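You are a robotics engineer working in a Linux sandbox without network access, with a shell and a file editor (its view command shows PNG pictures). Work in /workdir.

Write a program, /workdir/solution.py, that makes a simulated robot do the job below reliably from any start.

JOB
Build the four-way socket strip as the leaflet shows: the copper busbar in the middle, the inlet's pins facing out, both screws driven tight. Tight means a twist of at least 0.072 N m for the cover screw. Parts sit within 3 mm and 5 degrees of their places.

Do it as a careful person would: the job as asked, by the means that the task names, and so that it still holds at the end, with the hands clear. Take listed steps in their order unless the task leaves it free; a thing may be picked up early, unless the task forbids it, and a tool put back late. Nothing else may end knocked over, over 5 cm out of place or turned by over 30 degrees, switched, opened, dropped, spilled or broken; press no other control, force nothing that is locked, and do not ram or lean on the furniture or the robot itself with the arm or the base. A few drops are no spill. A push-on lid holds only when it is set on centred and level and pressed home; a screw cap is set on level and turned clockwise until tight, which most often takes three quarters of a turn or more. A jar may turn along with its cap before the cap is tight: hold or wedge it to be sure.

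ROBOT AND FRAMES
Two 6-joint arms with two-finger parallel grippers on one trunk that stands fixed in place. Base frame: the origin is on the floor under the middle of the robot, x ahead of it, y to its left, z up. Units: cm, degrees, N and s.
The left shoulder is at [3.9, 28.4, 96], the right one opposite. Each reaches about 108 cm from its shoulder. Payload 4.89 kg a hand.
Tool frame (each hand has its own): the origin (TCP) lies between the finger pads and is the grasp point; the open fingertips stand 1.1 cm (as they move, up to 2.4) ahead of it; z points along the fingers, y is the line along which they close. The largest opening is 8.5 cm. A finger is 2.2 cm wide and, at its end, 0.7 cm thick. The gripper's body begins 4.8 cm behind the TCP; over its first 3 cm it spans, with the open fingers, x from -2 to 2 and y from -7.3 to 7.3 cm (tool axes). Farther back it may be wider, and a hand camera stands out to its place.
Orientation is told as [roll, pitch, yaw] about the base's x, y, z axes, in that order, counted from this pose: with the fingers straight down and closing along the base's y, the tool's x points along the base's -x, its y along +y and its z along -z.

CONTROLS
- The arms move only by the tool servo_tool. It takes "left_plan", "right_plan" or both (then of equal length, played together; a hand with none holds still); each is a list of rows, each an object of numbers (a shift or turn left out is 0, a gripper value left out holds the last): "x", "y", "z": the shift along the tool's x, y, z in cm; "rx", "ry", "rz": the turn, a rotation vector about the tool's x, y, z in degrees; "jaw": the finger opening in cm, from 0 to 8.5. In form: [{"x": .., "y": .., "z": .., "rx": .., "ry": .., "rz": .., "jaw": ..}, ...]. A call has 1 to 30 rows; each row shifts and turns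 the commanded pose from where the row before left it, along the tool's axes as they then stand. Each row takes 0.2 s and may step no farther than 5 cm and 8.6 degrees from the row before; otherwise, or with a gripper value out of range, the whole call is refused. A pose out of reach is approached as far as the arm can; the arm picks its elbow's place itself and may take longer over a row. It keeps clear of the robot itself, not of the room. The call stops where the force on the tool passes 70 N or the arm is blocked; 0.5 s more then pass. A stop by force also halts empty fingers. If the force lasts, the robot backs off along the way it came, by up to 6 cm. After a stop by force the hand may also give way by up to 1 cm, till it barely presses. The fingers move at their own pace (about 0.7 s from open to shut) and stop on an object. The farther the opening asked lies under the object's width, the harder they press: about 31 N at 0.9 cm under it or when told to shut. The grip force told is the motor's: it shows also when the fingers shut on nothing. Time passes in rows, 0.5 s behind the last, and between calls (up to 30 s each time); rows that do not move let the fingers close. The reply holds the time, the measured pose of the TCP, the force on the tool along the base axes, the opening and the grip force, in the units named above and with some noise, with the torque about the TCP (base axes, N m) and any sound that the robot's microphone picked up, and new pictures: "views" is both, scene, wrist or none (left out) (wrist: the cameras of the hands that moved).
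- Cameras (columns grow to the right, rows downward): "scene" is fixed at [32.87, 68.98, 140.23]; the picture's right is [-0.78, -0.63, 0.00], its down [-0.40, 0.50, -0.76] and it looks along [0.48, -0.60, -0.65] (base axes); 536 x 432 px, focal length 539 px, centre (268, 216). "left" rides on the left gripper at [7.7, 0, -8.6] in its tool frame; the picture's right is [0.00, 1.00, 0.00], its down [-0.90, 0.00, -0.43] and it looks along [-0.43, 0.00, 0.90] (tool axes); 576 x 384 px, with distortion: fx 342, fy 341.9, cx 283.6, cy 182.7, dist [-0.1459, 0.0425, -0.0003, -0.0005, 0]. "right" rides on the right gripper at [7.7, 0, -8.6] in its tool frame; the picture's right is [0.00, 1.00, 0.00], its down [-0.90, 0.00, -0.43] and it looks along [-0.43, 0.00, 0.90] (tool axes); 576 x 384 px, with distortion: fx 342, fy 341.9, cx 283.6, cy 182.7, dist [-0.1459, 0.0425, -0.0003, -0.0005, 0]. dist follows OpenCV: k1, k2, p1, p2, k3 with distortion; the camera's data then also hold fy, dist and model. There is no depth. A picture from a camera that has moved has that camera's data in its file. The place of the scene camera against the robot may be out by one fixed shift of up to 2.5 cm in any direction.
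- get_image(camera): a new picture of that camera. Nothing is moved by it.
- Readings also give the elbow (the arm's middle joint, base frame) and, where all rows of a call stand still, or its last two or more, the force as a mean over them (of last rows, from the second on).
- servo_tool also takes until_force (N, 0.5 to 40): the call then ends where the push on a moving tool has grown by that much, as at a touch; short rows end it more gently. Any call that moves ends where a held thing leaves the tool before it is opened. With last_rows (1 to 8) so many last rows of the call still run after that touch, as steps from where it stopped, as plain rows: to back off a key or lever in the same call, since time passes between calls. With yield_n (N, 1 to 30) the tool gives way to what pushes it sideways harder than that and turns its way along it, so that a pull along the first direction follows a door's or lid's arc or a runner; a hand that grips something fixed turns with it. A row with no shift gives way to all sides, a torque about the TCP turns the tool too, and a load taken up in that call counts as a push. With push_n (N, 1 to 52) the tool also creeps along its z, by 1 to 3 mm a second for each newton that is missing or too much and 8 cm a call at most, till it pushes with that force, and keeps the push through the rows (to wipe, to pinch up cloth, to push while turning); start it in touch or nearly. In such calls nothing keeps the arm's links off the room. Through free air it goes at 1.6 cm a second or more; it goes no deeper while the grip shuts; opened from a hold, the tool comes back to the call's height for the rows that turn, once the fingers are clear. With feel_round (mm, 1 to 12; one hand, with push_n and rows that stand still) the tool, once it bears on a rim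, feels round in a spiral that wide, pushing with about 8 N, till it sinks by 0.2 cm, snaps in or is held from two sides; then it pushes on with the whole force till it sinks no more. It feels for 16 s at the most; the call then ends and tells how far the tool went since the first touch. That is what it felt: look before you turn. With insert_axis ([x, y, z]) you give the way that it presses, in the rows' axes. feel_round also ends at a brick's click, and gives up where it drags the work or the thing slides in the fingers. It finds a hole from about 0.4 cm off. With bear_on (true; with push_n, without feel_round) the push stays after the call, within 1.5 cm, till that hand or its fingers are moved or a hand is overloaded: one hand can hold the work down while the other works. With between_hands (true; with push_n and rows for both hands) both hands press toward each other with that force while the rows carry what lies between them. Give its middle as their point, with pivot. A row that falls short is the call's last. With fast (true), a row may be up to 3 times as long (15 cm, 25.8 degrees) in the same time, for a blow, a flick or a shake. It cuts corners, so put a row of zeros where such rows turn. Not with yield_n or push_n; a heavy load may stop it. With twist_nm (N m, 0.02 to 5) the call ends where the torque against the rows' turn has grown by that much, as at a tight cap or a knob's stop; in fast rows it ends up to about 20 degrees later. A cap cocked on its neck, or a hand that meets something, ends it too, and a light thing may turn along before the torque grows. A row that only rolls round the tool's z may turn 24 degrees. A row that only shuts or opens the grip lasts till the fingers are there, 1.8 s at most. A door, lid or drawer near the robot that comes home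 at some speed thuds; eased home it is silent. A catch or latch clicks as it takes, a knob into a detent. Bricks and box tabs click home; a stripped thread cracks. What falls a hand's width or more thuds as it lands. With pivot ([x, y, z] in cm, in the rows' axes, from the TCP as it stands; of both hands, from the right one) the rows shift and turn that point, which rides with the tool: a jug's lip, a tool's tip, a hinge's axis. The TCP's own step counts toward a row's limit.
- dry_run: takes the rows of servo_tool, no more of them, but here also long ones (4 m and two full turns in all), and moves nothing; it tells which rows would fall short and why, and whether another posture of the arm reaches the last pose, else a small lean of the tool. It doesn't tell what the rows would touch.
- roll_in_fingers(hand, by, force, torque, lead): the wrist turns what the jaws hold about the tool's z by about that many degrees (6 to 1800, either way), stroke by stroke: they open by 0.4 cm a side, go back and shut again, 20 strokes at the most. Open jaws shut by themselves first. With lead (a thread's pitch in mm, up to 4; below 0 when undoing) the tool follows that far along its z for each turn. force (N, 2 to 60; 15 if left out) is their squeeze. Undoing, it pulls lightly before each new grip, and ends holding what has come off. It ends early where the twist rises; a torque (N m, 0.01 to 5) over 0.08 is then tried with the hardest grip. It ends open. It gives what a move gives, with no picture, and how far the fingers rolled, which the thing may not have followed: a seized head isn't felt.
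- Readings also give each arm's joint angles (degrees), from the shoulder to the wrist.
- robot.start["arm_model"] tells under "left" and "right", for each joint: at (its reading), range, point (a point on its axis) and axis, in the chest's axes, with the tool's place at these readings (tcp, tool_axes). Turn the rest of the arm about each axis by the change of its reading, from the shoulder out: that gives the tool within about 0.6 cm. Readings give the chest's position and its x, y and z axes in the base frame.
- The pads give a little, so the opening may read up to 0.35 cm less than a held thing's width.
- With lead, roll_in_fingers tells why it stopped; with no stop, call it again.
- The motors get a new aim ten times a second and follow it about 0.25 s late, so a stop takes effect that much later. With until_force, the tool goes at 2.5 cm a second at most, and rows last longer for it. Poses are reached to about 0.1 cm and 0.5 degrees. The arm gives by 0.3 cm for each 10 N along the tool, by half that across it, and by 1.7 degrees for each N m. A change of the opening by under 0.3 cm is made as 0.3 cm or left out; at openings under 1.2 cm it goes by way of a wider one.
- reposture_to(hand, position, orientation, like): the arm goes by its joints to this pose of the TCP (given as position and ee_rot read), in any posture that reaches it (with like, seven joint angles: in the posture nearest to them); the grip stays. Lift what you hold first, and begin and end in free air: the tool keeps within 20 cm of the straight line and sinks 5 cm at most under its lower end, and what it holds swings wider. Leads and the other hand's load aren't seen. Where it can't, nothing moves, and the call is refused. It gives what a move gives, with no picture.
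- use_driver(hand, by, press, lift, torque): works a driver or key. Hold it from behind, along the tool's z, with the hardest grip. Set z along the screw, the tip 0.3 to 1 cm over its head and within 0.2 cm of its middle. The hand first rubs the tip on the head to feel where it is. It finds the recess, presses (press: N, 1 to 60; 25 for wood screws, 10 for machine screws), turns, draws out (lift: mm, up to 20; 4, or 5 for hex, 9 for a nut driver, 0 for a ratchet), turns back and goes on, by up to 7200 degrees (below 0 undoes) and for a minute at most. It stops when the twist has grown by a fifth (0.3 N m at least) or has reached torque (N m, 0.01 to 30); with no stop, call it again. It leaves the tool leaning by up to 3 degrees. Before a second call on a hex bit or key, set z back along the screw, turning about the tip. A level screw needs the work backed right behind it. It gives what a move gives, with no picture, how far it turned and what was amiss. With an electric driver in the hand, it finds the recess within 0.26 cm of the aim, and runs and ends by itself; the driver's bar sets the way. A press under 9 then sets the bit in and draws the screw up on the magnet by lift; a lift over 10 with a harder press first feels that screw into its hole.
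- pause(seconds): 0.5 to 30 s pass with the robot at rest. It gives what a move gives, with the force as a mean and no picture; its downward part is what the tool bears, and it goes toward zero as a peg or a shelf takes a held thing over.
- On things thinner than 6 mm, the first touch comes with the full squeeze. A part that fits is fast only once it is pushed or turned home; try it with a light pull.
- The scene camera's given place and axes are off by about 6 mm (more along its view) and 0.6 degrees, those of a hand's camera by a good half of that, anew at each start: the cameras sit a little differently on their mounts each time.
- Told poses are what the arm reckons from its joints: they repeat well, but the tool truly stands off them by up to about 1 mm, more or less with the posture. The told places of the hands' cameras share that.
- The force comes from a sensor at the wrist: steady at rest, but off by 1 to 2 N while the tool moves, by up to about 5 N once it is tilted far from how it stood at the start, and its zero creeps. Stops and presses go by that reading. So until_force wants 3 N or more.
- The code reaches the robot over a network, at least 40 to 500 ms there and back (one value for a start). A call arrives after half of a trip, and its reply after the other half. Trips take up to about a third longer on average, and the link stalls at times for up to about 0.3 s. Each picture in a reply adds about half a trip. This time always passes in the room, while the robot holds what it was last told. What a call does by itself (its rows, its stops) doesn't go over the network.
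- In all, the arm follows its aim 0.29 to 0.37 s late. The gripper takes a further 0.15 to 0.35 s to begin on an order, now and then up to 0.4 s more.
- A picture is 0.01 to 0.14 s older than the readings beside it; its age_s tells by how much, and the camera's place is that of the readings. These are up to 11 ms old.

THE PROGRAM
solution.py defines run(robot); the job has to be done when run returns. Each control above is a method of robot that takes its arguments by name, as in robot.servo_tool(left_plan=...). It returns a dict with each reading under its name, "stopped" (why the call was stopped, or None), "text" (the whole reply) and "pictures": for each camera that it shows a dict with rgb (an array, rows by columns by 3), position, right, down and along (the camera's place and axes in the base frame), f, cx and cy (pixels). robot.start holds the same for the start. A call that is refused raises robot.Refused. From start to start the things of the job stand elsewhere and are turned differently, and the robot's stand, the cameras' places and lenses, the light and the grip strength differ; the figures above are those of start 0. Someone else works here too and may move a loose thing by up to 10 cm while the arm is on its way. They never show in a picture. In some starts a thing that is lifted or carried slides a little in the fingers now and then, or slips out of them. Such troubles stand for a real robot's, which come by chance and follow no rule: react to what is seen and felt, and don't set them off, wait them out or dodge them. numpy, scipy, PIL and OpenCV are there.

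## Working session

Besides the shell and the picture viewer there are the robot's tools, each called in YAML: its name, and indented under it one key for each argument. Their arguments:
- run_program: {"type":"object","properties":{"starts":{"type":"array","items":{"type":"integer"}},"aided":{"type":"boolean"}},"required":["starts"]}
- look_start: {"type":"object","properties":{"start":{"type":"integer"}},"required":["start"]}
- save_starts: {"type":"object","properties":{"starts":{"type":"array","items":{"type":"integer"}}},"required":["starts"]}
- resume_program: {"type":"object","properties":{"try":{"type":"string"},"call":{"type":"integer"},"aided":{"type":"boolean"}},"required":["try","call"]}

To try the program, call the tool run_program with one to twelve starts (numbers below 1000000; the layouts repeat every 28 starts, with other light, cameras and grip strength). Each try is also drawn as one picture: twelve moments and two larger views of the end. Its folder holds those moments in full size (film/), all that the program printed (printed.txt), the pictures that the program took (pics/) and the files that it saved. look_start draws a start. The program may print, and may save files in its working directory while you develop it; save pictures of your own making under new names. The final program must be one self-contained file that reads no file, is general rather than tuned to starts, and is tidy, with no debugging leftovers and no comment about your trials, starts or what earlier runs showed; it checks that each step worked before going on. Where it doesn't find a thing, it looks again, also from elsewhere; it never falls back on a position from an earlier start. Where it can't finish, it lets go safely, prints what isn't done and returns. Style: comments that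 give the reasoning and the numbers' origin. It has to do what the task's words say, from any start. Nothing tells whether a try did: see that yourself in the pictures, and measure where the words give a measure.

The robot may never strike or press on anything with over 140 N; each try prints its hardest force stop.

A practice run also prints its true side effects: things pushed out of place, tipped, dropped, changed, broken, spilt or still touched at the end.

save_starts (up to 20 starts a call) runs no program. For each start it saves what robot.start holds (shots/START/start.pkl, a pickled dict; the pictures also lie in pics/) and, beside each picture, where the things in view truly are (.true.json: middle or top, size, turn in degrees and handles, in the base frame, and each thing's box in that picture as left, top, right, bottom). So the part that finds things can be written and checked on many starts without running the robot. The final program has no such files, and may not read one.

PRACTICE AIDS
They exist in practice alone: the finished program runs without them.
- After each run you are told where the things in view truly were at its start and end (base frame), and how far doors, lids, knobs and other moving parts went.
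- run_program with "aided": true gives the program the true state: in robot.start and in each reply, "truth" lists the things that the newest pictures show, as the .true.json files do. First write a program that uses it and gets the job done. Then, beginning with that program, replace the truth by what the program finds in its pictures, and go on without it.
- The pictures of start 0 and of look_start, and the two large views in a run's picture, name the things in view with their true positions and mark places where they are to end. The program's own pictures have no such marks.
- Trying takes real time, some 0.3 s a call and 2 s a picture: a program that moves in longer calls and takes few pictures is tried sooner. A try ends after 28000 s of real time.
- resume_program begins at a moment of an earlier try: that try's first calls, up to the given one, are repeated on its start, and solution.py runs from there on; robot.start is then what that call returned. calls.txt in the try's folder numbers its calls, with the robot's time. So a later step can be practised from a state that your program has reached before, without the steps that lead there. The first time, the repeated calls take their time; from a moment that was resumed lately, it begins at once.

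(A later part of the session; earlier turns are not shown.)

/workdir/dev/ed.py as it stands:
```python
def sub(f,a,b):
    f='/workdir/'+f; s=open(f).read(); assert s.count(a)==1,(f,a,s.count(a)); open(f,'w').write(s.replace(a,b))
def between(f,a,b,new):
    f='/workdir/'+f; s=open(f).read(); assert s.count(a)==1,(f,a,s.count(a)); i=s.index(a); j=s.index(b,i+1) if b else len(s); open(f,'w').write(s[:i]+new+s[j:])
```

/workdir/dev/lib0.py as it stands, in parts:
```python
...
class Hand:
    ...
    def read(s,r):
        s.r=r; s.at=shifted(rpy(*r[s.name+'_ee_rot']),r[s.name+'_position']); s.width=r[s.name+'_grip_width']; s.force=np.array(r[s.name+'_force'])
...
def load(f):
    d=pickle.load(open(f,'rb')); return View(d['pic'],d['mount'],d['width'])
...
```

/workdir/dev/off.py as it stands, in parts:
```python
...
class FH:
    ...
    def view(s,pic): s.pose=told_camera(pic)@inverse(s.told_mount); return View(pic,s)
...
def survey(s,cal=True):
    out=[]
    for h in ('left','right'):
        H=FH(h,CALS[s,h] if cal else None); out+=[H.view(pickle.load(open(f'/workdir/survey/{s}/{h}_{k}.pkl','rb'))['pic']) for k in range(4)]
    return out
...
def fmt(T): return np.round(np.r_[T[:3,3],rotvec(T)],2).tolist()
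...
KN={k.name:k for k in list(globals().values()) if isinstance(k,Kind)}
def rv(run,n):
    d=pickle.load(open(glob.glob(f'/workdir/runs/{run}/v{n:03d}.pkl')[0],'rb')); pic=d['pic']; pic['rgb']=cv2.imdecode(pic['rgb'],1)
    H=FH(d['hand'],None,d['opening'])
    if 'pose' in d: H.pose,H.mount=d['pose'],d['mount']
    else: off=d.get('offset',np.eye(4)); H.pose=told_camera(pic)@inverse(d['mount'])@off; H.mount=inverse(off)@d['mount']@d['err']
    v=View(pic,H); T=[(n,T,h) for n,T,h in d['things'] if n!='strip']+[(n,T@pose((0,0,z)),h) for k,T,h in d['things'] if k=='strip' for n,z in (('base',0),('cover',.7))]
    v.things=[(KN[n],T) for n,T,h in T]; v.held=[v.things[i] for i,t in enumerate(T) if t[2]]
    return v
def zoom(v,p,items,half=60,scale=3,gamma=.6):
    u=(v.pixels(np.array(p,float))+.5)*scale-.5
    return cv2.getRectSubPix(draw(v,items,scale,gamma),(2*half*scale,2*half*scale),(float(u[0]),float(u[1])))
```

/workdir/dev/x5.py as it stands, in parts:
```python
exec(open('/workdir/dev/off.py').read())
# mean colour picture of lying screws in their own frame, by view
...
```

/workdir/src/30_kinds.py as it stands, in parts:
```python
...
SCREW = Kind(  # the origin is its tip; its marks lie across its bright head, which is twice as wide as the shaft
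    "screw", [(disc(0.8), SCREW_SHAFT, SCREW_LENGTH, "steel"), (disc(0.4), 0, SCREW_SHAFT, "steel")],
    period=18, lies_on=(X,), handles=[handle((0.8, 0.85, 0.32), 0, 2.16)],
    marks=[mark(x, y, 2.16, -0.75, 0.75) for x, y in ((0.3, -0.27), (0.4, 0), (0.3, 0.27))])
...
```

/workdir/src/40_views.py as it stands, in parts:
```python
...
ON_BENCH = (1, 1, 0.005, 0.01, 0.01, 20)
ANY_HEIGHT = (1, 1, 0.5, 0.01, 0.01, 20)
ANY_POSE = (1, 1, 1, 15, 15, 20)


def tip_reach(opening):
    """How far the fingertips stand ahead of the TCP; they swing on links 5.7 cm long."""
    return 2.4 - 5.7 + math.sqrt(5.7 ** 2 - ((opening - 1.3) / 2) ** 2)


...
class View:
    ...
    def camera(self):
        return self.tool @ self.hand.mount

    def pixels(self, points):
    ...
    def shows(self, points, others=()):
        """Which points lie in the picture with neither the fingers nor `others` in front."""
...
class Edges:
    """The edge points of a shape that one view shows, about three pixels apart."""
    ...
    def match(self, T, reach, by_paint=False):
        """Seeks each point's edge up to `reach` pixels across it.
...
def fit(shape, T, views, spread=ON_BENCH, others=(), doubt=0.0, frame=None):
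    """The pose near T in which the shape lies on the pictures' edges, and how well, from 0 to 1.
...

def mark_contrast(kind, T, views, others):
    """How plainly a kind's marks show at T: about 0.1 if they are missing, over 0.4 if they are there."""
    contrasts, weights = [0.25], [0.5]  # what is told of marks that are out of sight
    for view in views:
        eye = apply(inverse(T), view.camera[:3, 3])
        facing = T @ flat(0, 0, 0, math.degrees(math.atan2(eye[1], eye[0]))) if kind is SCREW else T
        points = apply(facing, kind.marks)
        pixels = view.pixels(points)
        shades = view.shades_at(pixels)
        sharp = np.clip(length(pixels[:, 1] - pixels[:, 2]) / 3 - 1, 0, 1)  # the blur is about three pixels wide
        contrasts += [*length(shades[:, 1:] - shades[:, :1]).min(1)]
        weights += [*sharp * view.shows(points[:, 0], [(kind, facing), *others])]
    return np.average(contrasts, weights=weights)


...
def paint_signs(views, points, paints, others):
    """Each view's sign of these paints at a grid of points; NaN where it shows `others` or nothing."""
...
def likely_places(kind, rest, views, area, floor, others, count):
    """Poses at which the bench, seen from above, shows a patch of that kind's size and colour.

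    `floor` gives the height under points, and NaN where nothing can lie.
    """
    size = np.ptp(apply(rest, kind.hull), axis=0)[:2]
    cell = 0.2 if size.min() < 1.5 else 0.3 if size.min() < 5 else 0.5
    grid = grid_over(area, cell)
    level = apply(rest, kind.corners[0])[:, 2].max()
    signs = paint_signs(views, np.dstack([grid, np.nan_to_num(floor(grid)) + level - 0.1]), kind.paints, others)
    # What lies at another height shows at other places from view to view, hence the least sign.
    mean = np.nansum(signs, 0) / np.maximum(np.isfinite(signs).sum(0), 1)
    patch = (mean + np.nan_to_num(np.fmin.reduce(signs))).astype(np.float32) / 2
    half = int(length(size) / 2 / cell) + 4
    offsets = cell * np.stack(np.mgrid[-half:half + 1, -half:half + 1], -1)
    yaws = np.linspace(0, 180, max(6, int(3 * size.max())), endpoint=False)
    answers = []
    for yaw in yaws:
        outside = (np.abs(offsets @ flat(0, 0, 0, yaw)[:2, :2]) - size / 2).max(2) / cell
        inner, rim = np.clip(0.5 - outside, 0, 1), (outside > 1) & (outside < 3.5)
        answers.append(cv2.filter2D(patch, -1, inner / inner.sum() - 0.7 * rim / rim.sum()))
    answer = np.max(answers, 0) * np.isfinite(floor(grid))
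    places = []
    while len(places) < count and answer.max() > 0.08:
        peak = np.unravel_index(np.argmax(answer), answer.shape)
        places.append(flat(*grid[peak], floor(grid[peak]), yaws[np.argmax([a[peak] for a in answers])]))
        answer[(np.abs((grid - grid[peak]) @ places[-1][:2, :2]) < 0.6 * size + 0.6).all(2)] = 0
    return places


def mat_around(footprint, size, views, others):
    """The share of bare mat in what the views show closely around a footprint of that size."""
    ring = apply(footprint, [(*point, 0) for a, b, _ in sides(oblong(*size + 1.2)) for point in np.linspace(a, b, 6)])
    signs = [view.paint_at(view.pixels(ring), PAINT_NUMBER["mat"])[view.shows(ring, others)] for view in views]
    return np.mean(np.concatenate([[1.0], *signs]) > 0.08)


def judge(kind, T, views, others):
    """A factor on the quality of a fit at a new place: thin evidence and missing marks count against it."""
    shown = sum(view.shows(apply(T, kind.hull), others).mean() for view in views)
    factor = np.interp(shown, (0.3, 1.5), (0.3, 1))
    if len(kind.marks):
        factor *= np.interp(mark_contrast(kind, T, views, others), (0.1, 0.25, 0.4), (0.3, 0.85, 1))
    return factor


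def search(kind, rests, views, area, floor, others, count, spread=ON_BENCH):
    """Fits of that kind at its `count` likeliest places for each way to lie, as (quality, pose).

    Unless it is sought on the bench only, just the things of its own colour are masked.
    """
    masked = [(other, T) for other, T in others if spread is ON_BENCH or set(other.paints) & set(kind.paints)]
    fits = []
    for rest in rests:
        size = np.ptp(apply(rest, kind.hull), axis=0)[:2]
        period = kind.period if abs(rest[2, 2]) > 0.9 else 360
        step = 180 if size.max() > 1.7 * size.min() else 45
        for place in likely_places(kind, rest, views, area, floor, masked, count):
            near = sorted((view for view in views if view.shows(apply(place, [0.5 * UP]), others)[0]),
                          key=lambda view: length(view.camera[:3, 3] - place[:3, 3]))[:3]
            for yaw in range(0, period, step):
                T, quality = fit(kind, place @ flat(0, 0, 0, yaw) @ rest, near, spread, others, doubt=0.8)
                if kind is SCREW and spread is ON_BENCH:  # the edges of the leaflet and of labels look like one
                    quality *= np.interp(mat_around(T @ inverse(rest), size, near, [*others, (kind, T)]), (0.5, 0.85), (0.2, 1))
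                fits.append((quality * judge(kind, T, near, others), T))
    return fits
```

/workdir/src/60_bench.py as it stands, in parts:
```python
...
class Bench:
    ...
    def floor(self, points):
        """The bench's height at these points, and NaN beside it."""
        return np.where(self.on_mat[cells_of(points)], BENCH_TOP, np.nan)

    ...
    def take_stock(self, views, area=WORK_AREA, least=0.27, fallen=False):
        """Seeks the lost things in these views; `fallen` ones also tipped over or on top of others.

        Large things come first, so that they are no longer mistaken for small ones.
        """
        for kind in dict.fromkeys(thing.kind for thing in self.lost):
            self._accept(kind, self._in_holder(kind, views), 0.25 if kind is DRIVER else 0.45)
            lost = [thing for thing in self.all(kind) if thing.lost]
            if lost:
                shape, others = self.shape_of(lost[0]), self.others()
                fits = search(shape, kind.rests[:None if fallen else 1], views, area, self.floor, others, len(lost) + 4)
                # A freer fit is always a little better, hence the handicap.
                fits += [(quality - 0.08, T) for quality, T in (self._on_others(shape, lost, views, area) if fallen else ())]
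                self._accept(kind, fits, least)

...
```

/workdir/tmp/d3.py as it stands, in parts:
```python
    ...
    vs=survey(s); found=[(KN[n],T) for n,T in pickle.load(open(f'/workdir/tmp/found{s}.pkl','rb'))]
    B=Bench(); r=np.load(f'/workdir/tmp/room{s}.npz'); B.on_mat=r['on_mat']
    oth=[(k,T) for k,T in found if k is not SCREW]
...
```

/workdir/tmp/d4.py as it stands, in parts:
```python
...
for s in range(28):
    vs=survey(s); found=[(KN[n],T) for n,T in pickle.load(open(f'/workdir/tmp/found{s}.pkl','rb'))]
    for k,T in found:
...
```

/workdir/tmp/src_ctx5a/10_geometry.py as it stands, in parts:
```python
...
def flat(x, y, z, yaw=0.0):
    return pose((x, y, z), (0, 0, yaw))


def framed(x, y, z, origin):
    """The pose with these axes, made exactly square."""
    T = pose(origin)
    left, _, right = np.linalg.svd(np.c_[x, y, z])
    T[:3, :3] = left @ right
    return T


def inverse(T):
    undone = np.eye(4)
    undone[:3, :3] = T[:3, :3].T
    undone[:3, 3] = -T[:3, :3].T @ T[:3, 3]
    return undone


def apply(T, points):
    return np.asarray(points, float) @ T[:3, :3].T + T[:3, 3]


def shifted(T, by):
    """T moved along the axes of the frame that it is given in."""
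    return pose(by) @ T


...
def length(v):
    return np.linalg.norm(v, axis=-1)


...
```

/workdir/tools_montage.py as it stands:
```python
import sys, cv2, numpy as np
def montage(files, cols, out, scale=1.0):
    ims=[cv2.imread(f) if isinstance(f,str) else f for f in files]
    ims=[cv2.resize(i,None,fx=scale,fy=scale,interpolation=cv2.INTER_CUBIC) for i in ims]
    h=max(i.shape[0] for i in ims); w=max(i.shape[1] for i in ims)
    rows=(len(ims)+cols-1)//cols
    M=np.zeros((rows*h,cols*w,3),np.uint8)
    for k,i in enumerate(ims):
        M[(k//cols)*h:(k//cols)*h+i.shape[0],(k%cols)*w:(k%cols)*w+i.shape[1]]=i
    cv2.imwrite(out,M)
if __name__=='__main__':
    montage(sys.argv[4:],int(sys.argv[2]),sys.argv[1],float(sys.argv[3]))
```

```bash
cd /workdir; export OMP_NUM_THREADS=1 OPENBLAS_NUM_THREADS=1; cat > dev/x6.py <<'E'
exec(open('/workdir/dev/off.py').read())
# screw candidates in the overview: raw quality, mat share, mark contrast, shown
rows=[]
for s in map(int,sys.argv[2:]):
    vs=survey(s); B=Bench(); r=np.load(f'tmp/room{s}.npz'); B.on_mat=r['on_mat']
    others=[(KN[n],T) for n,T in pickle.load(open(f'tmp/found{s}.pkl','rb')) if n!='screw']
    rest=SCREW.rests[0]; size=np.ptp(apply(rest,SCREW.hull),axis=0)[:2]; C=[]
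    for place in likely_places(SCREW,rest,vs,WORK_AREA,B.floor,others,6):
        near=sorted((v for v in vs if v.shows(apply(place,[0.5*UP]),others)[0]),key=lambda v:length(v.camera[:3,3]-place[:3,3]))[:3]
        c=[]
        for yaw in (0,180):
            T,q=fit(SCREW,place@flat(0,0,0,yaw)@rest,near,ON_BENCH,others,doubt=.8)
            c.append((mark_contrast(SCREW,T,near,others),q,mat_around(T@inverse(rest),size,near,[*others,(SCREW,T)]),sum(v.shows(apply(T,SCREW.hull),others).mean() for v in near),T))
        c.sort(key=lambda x:-x[0])
        if near: C.append((c[0],c[1][0],near[0]))
    C.sort(key=lambda x:-x[0][1]*np.interp(x[0][2],(.5,.85),(.2,1))); row=[]
    for (m,q,mat,sh,T),m2,v in C[:3]:
        im=zoom(v,apply(T,SCREW.middle),[],20,3,.7); cv2.putText(im,f'{s} q{q*100:.0f} mat{mat*100:.0f}',(1,10),0,.38,(255,255,0),1); cv2.putText(im,f'm{m*100:.0f}/{m2*100:.0f} n{sh:.1f}',(1,117),0,.38,(0,255,255),1); row.append(im)
    rows.append(np.hstack(row))
cv2.imwrite(sys.argv[1],np.vstack([np.hstack(rows[i:i+2]) for i in range(0,len(rows),2)]))
E
python3 dev/x6.py tmp/b1.png 0 2 4 6 8 10 12 14 16 18 20 22 24 26 & python3 dev/x6.py tmp/b2.png 1 3 5 7 9 11 13 15 17 19 21 23 25 27; wait; python3 -c "
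import cv2,numpy as np; cv2.imwrite('tmp/a.png',np.hstack([cv2.imread('tmp/b1.png'),cv2.imread('tmp/b2.png')]))"
```

```text
(no output)
```

View /workdir/tmp/a.png

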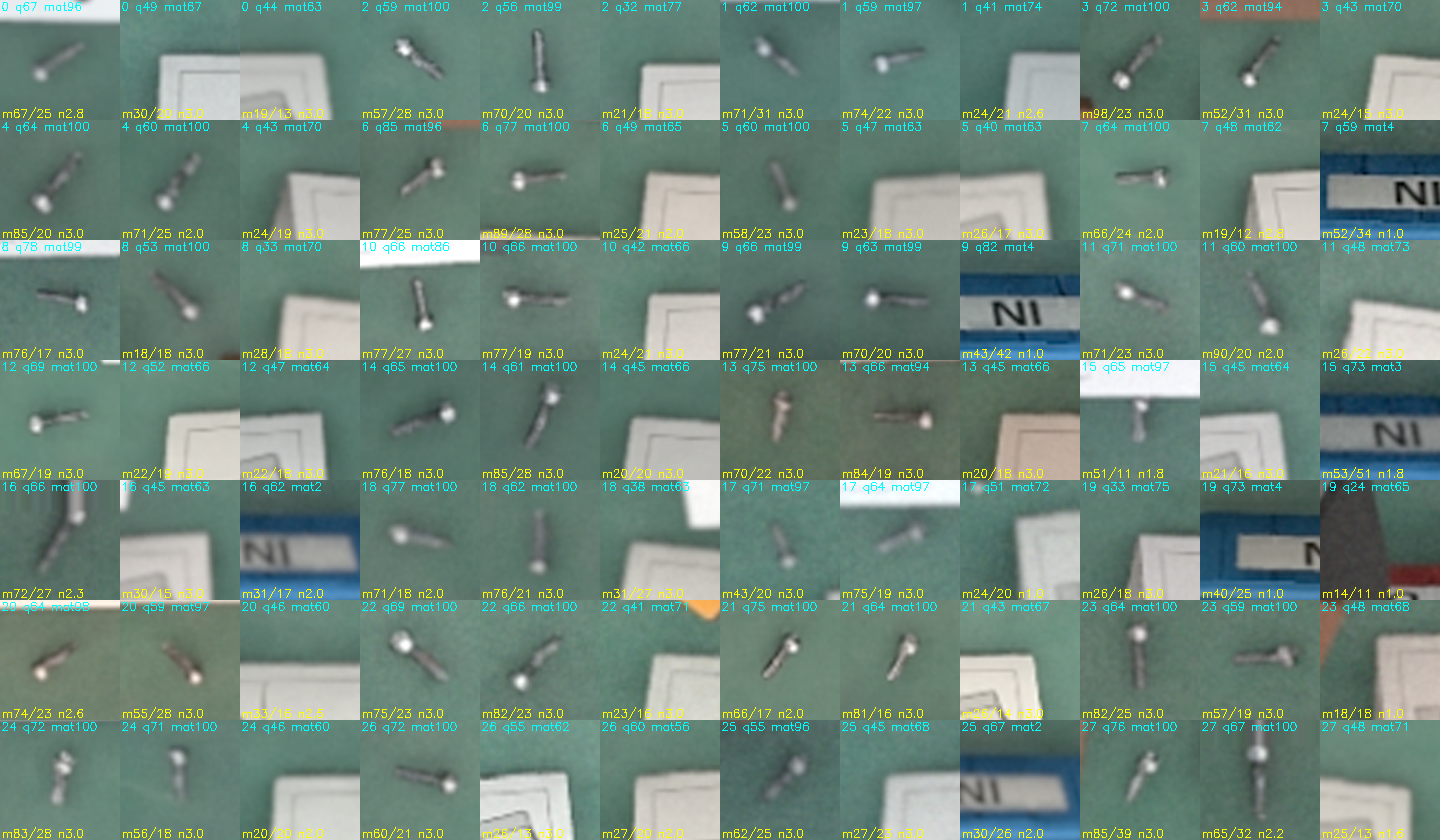

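```bash
cd /workdir; export OMP_NUM_THREADS=1 OPENBLAS_NUM_THREADS=1; cat > dev/p1.py <<'E'
exec(open('/workdir/dev/ed.py').read())
f='src/40_views.py'
sub(f,'''    level = apply(rest, kind.corners[0])[:, 2].max()
    signs = paint_signs(views, np.dstack([grid, np.nan_to_num(floor(grid)) + level - 0.1]), kind.paints, others)
''','''    level = apply(rest, kind.middle)[2] if kind is SCREW else apply(rest, kind.corners[0])[:, 2].max() - 0.1
    signs = paint_signs(views, np.dstack([grid, np.nan_to_num(floor(grid)) + level]), kind.paints, others)
''')
sub(f,'sharp = np.clip(length(pixels[:, 1] - pixels[:, 2]) / 3 - 1, 0, 1)  # the blur is about three pixels wide','sharp = np.clip(length(pixels[:, 1] - pixels[:, 2]) / 2 - 2.5, 0, 1)  # the blur is about three pixels wide')
between(f,'def judge(','def search(','''def judge(kind, T, views, others):
    """A factor on the quality of a fit at a new place: thin evidence and missing marks count against it."""
    factor = np.interp(sum(view.shows(apply(T, kind.hull), others).mean() for view in views), (0.3, 1, 2), (0.3, 0.9, 1))
    if len(kind.marks):
        contrasts = (0.25, 0.4, 0.5) if kind is SCREW else (0.1, 0.25, 0.4)
        factor *= np.interp(mark_contrast(kind, T, views, others), contrasts, (0.4, 0.9, 1))
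    return factor


''')
f='src/60_bench.py'
sub(f,'others, len(lost) + 4)','others, len(lost) + 5)')
E
python3 dev/p1.py; python3 dev/t1.py 0 4 8 12 16 19 24 26 > tmp/o1.txt & python3 dev/t1.py 5 7 11 15 17 23 25 27 > tmp/o2.txt; wait; cat tmp/o1.txt tmp/o2.txt
```

```text
0 26s [] screw 37
4 26s [] screw 40 rocke 44 pilot 29
8 28s [] screw 39
12 27s [] 
16 28s ['screw'] screw 44
19 28s [] 
24 28s [] screw 28
26 27s [] screw 38
5 25s [] screw 38
7 28s [] 
11 27s [] screw 40 rocke 41
15 27s [] screw 37 rocke 39
17 26s [] screw 43 coppe 40
23 26s [] screw 43
25 28s [] screw 43
27 28s [] screw 44
```

```bash
cd /workdir; export OMP_NUM_THREADS=1 OPENBLAS_NUM_THREADS=1; cat > dev/x5.py <<'E'
exec(open('/workdir/dev/off.py').read())
ims=[]
for s,name in ((4,'screw'),(24,'screw'),(0,'screw'),(4,'pilot lens')):
    vs=survey(s); F=[(KN[n],T) for n,T in pickle.load(open(f'tmp/found{s}.pkl','rb'))]
    for k,T in F:
        if k.name!=name: continue
        o=[x for x in F if x[1] is not T]
        near=sorted((v for v in vs if v.shows(apply(T,[k.middle]),o)[0]),key=lambda v:length(v.camera[:3,3]-T[:3,3]))[:3]
        print(s,fmt(T),[round(fit(k,T,[v],ON_BENCH,o)[1],2) for v in near],fit(k,T,near,ON_BENCH,o)[1],judge(k,T,near,o))
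        ims+=[zoom(v,apply(T,k.middle),[(k,T)],24,3,.7) for v in (near+near)[:3]]
while len(ims)%9: ims.append(ims[0]*0)
cv2.imwrite('/workdir/tmp/a.png',np.vstack([np.hstack(ims[i:i+9]) for i in range(0,len(ims),9)]))
E
python3 dev/x5.py
```

```text
4 [78.41, -41.18, 74.2, 30.65, 80.3, -33.83] [0.72, 0.67, 0.65] 0.6348561123936347 1.0
4 [63.47, -42.93, 74.2, 28.48, 80.86, -31.43] [0.74, 0.76] 0.5715238615936882 1.0
24 [95.66, 4.93, 74.2, -116.1, 9.37, 128.14] [0.81, 0.68, 0.83] 0.7229855987645113 1.0
24 [72.19, -22.59, 74.2, -116.14, 9.31, 128.17] [0.73, 0.73, 0.81] 0.7014341407126338 1.0
0 [95.67, -11.5, 74.2, -119.58, 2.67, 131.97] [0.74, 0.88, 0.59] 0.6256517453090262 1.0
0 [93.36, -1.33, 74.2, 41.02, 77.02, -45.27] [0.7, 0.81, 0.57] 0.6702085533169215 1.0
4 [59.86, -52.13, 74.0, -0.0, -0.0, 6.13] [0.32] 0.3160086257784362 0.9
```

View /workdir/tmp/a.png

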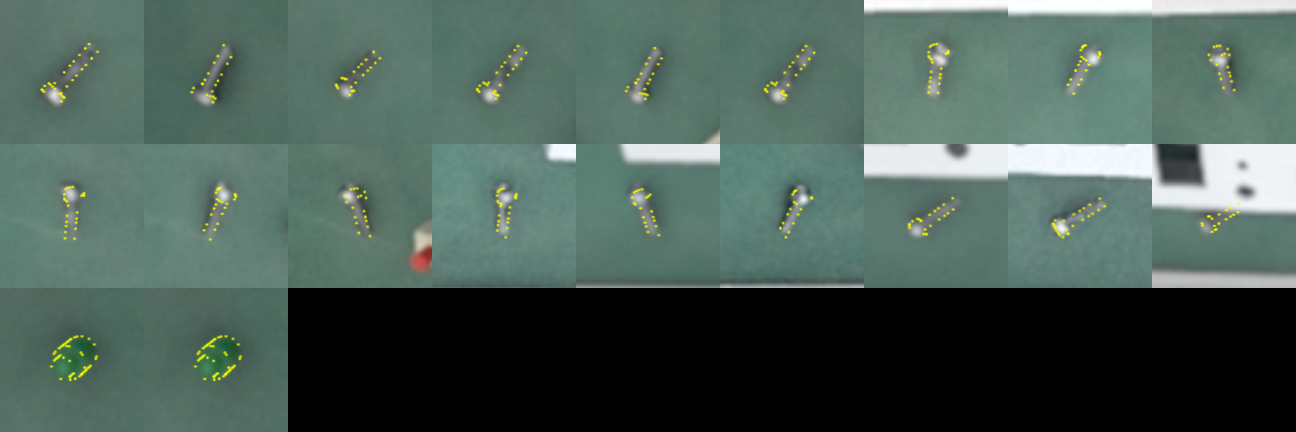

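```bash
cd /workdir; export OMP_NUM_THREADS=1 OPENBLAS_NUM_THREADS=1; cat > dev/x5.py <<'E'
exec(open('/workdir/dev/off.py').read())
def agree(shape,T,view,others):
    e=Edges(view,shape,T,others)
    if len(e.index)<5: return 0
    _,rate,misses,sure=e.match(T,3)
    return np.average(sure*(np.abs(misses)<1.5),weights=np.abs(rate@view.camera[:3,1])+1e-9)
for run in ('020_start0','020_start3','020_start6','020_start9'):
    R={}
    for n in range(21,len(glob.glob(f'runs/{run}/v*.pkl'))+1):
        v=rv(run,n)
        if not v.held: continue
        k,T0=v.held[0]; o=[x for x in v.things if x[1] is not T0]
        fr=framed(np.cross(v.tool[:3,1],UP),v.tool[:3,1],UP,apply(v.tool,(0,0,tip_reach(v.hand.opening)-.5)))
        T,q=fit(k,T0,[v],(.1,.05,.01,.03,.05,.1),o,frame=fr)
        d=inverse(fr)@T@inverse(T0)@fr
        R.setdefault(k.name[:6],[]).append(f'{n}:{agree(k,T,v,o)*100:.0f}/{d[0,3]*100:.0f}')
    for k,r in R.items(): print(run[-1],k,' '.join(r))
E
python3 dev/x5.py
```

```text
0 brass  22:82/-1 23:67/2 28:70/1 29:73/-0
0 copper 34:69/2 35:70/7
0 insert 40:50/-16 41:52/-13 46:58/-6 47:45/9 52:17/-4 53:36/13 58:65/-3 59:61/7
0 shutte 64:96/-12 65:98/-9 71:96/5 72:99/-16 77:88/-8 78:98/-9 83:77/-3 84:71/-2
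3 brass  33:42/-3 34:88/3 58:59/-4 59:83/9 67:64/3 68:40/-3
3 copper 73:69/1 74:73/-0
3 insert 79:62/7 80:59/14 85:56/-4 86:61/-5 91:23/8 92:12/7 93:17/-13 94:9/-1 95:25/1 100:79/9 101:76/15 102:20/17 103:14/0 104:27/-11 109:76/7 110:78/16 115:55/-13 116:51/15
3 shutte 121:96/6 122:95/1 127:91/-12 128:98/-12 133:95/-11 134:97/-6 135:52/10 136:48/8 141:93/-4 142:96/-5
6 brass  22:61/1 23:85/-4 28:74/1 29:92/-2
6 copper 34:89/-2 35:88/-6
6 insert 40:74/-3 41:63/-5 46:70/-1 47:56/-6 52:79/-3 53:78/5 58:76/1 59:66/9
6 shutte 64:92/3 65:100/2 70:92/-6 71:92/-4 76:93/3 77:97/-17 96:81/-1 97:71/-2 98:56/-6 99:96/-2 100:92/-2 101:79/-5 106:91/13 107:79/21 108:98/-3 109:84/-4 110:98/-3 111:97/-3 116:77/-15 117:75/-19 118:98/-22 123:98/8 124:94/-18 143:76/-6 144:59/6
6 surge  149:84/-7 150:86/-2
6 cutout 155:77/2 156:30/5 168:88/11 169:87/1
6 pilot  175:61/-7 176:56/-12 182:55/1 183:48/-2
6 inlet 188:85/-17 189:82/-17
6 rocker 194:48/3 195:50/-3
6 cover 201:99/4 202:16/-2 203:0/0 204:0/-0 205:0/0 206:0/-0 207:0/-0 208:0/-0 209:0/-0 210:97/-2 211:97/0 212:82/-0 213:97/-2 214:0/0 215:0/-0 216:0/0 217:15/-0
9 brass  22:94/-6 23:84/0 28:72/1 29:72/3
9 copper 34:73/-10 35:90/-5
9 insert 44:52/-3 45:56/2 50:63/-3 51:66/4 56:54/-4 57:46/4 62:24/1 63:68/-15
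9 shutte 68:83/-13 69:99/-10 74:97/-10 75:98/-4 80:98/4 81:100/-14 86:96/-1 87:98/-0
9 surge  92:92/-6 93:88/-5
9 cutout 98:90/22 99:84/2
9 pilot  104:59/12 105:57/5
9 inlet 110:92/-7 111:93/-2
9 rocker 116:42/-1 117:50/5
9 cover 122:90/1
9 screw 131:77/9 132:64/7 133:43/-0
```

```bash
cd /workdir; export OMP_NUM_THREADS=1 OPENBLAS_NUM_THREADS=1; cat > dev/held.py <<'E'
exec(open('/workdir/dev/off.py').read())
# usage: held.py run:n ...   (believed pose before the picture, then fitted)
ims=[]
for a in sys.argv[1:]:
    r,n=a.split(':'); v=rv(r,int(n))
    k,T0=v.held[0]; o=[x for x in v.things if x[1] is not T0]
    fr=framed(np.cross(v.tool[:3,1],UP),v.tool[:3,1],UP,apply(v.tool,(0,0,tip_reach(v.hand.opening)-.5)))
    T,q=fit(k,T0,[v],(.1,.05,.01,.03,.05,.1),o,frame=fr)
    p=apply(T,k.middle) if k.radius<4 else apply(v.tool,[0,0,3])
    im=zoom(v,p,[(k,T)],half=90,scale=2,gamma=.5); cv2.putText(im,f'{a[4:]} q{q:.2f}',(3,14),0,.45,(255,255,255),1); ims.append(im)
while len(ims)%4: ims.append(ims[0]*0)
cv2.imwrite('/workdir/tmp/a.png',np.vstack([np.hstack(ims[i:i+4]) for i in range(0,len(ims),4)]))
E
python3 dev/held.py 020_start0:{46,47,52,53} 020_start9:{62,63} 020_start3:{91,102}
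```

```text
(no output)
```

View /workdir/tmp/a.png

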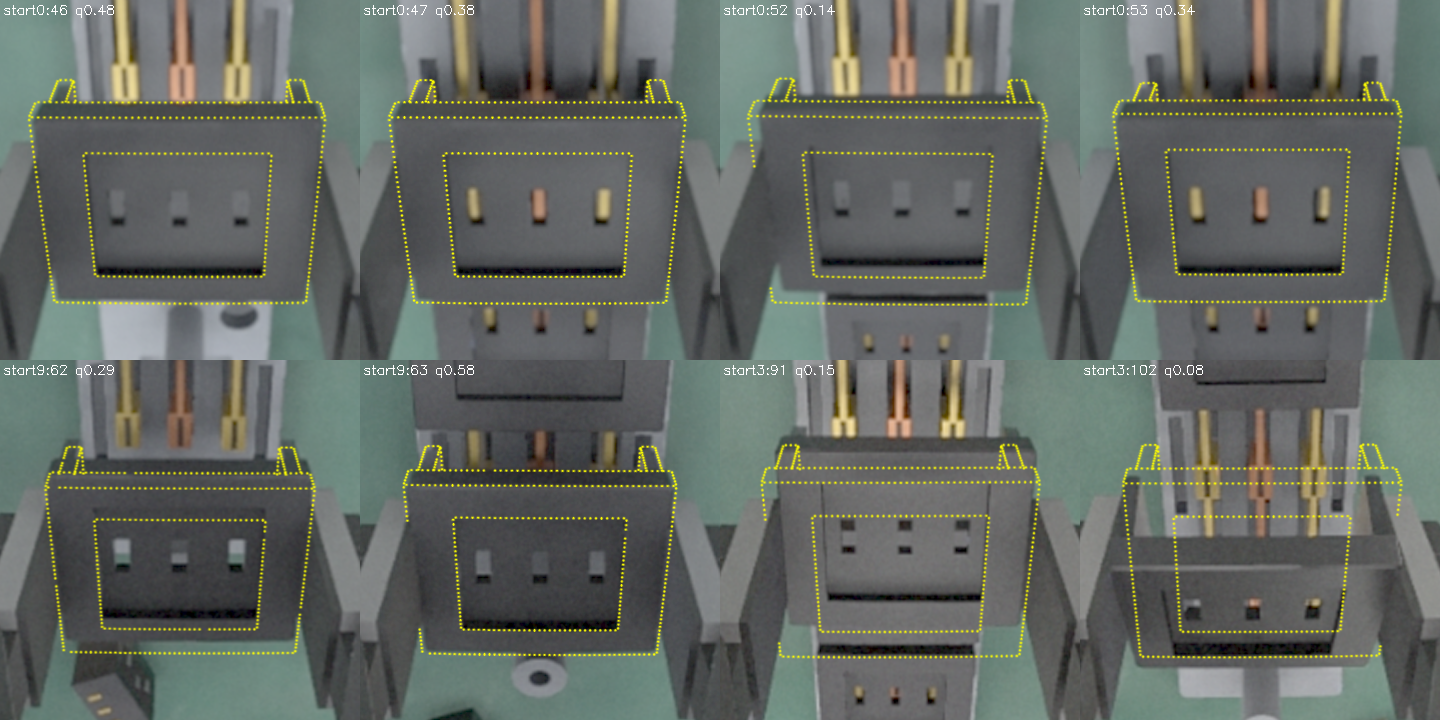

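```bash
cd /workdir; export OMP_NUM_THREADS=1 OPENBLAS_NUM_THREADS=1; cat > dev/p1.py <<'E'
exec(open('/workdir/dev/ed.py').read())
f='src/40_views.py'
sub(f,'''ANY_HEIGHT = (1, 1, 0.5, 0.01, 0.01, 20)
ANY_POSE = (1, 1, 1, 15, 15, 20)
''','''ANY_POSE = (1, 1, 1, 15, 15, 20)
IN_JAWS = (0.1, 0.05, 0.01, 0.03, 0.05, 0.1)  # x runs level along the pads
''')
sub(f,'''def mark_contrast(''','''def fit_in_jaws(shape, T, view, others, pads):
    """Like `fit` for a held thing, which can only be off along the `pads`.

    Seen from so near, a dark thing's colours tell little, so it is judged by the share of those
    edges that a slide would have moved.
    """
    fits = []
    for slide in (0, -0.15, 0.15, -0.3, 0.3):
        found, _ = fit(shape, shifted(T, slide * pads[:3, 0]), [view], IN_JAWS, others, frame=pads)
        edges = Edges(view, shape, found, others)
        if len(edges.index) > 8:
            _, rate, misses, sure = edges.match(found, 3)
            fits.append((found, np.average(sure * (np.abs(misses) < 1.5), weights=np.abs(rate @ view.camera[:3, 1]))))
    return max(fits + [(T, 0.0)], key=lambda found: found[1] - 0.5 * length((found[0] - T)[:3, 3]))


def mark_contrast(''')
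E
python3 dev/p1.py; cat > dev/x5.py <<'E'
exec(open('/workdir/dev/off.py').read())
for run in ('020_start0','020_start3','020_start6','020_start9'):
    R={}
    for n in range(21,len(glob.glob(f'runs/{run}/v*.pkl'))+1):
        v=rv(run,n)
        if not v.held: continue
        k,T0=v.held[0]; o=[x for x in v.things if x[1] is not T0]
        fr=framed(np.cross(v.tool[:3,1],UP),v.tool[:3,1],UP,apply(v.tool,(0,0,tip_reach(v.hand.opening)-.5)))
        T,q=fit_in_jaws(k,T0,v,o,fr)
        d=inverse(fr)@T@inverse(T0)@fr
        R.setdefault(k.name[:6],[]).append(f'{n}:{q*100:.0f}/{d[0,3]*100:.0f}')
    for k,r in R.items():
        if k[:3] in 'ins cut roc pil bra scr': print(run[-1],k,' '.join(r))
E
python3 dev/x5.py
```

```text
0 brass  22:82/-1 23:82/11 28:70/1 29:73/-0
0 insert 40:50/-16 41:52/-13 46:59/-7 47:46/10 52:47/-23 53:37/13 58:65/-3 59:61/8
3 brass  33:42/-3 34:88/3 58:59/-4 59:83/9 67:64/3 68:68/11
3 insert 79:62/7 80:60/14 85:56/-2 86:61/-3 91:37/-24 92:26/-28 93:35/-34 94:39/-38 95:25/1 100:79/9 101:76/15 102:30/-18 103:25/22 104:27/-11 109:76/7 110:78/16 115:55/-13 116:51/15
6 brass  22:64/5 23:85/-4 28:74/1 29:92/-2
6 insert 40:74/-3 41:63/-5 46:70/-1 47:57/-7 52:80/-3 53:78/5 58:77/0 59:66/8
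6 cutout 155:79/1 156:56/21 168:88/11 169:87/1
6 pilot  175:62/-7 176:56/-12 182:55/1 183:48/-2
6 rocker 194:48/3 195:50/-4
9 brass  22:94/-6 23:84/0 28:78/-5 29:72/3
9 insert 44:52/-3 45:56/2 50:63/-3 51:67/3 56:58/-0 57:46/5 62:74/-27 63:69/-15
9 cutout 98:90/22 99:86/2
9 pilot  104:60/13 105:57/5
9 rocker 116:63/12 117:66/11
9 screw 131:77/9 132:64/7 133:58/19
```

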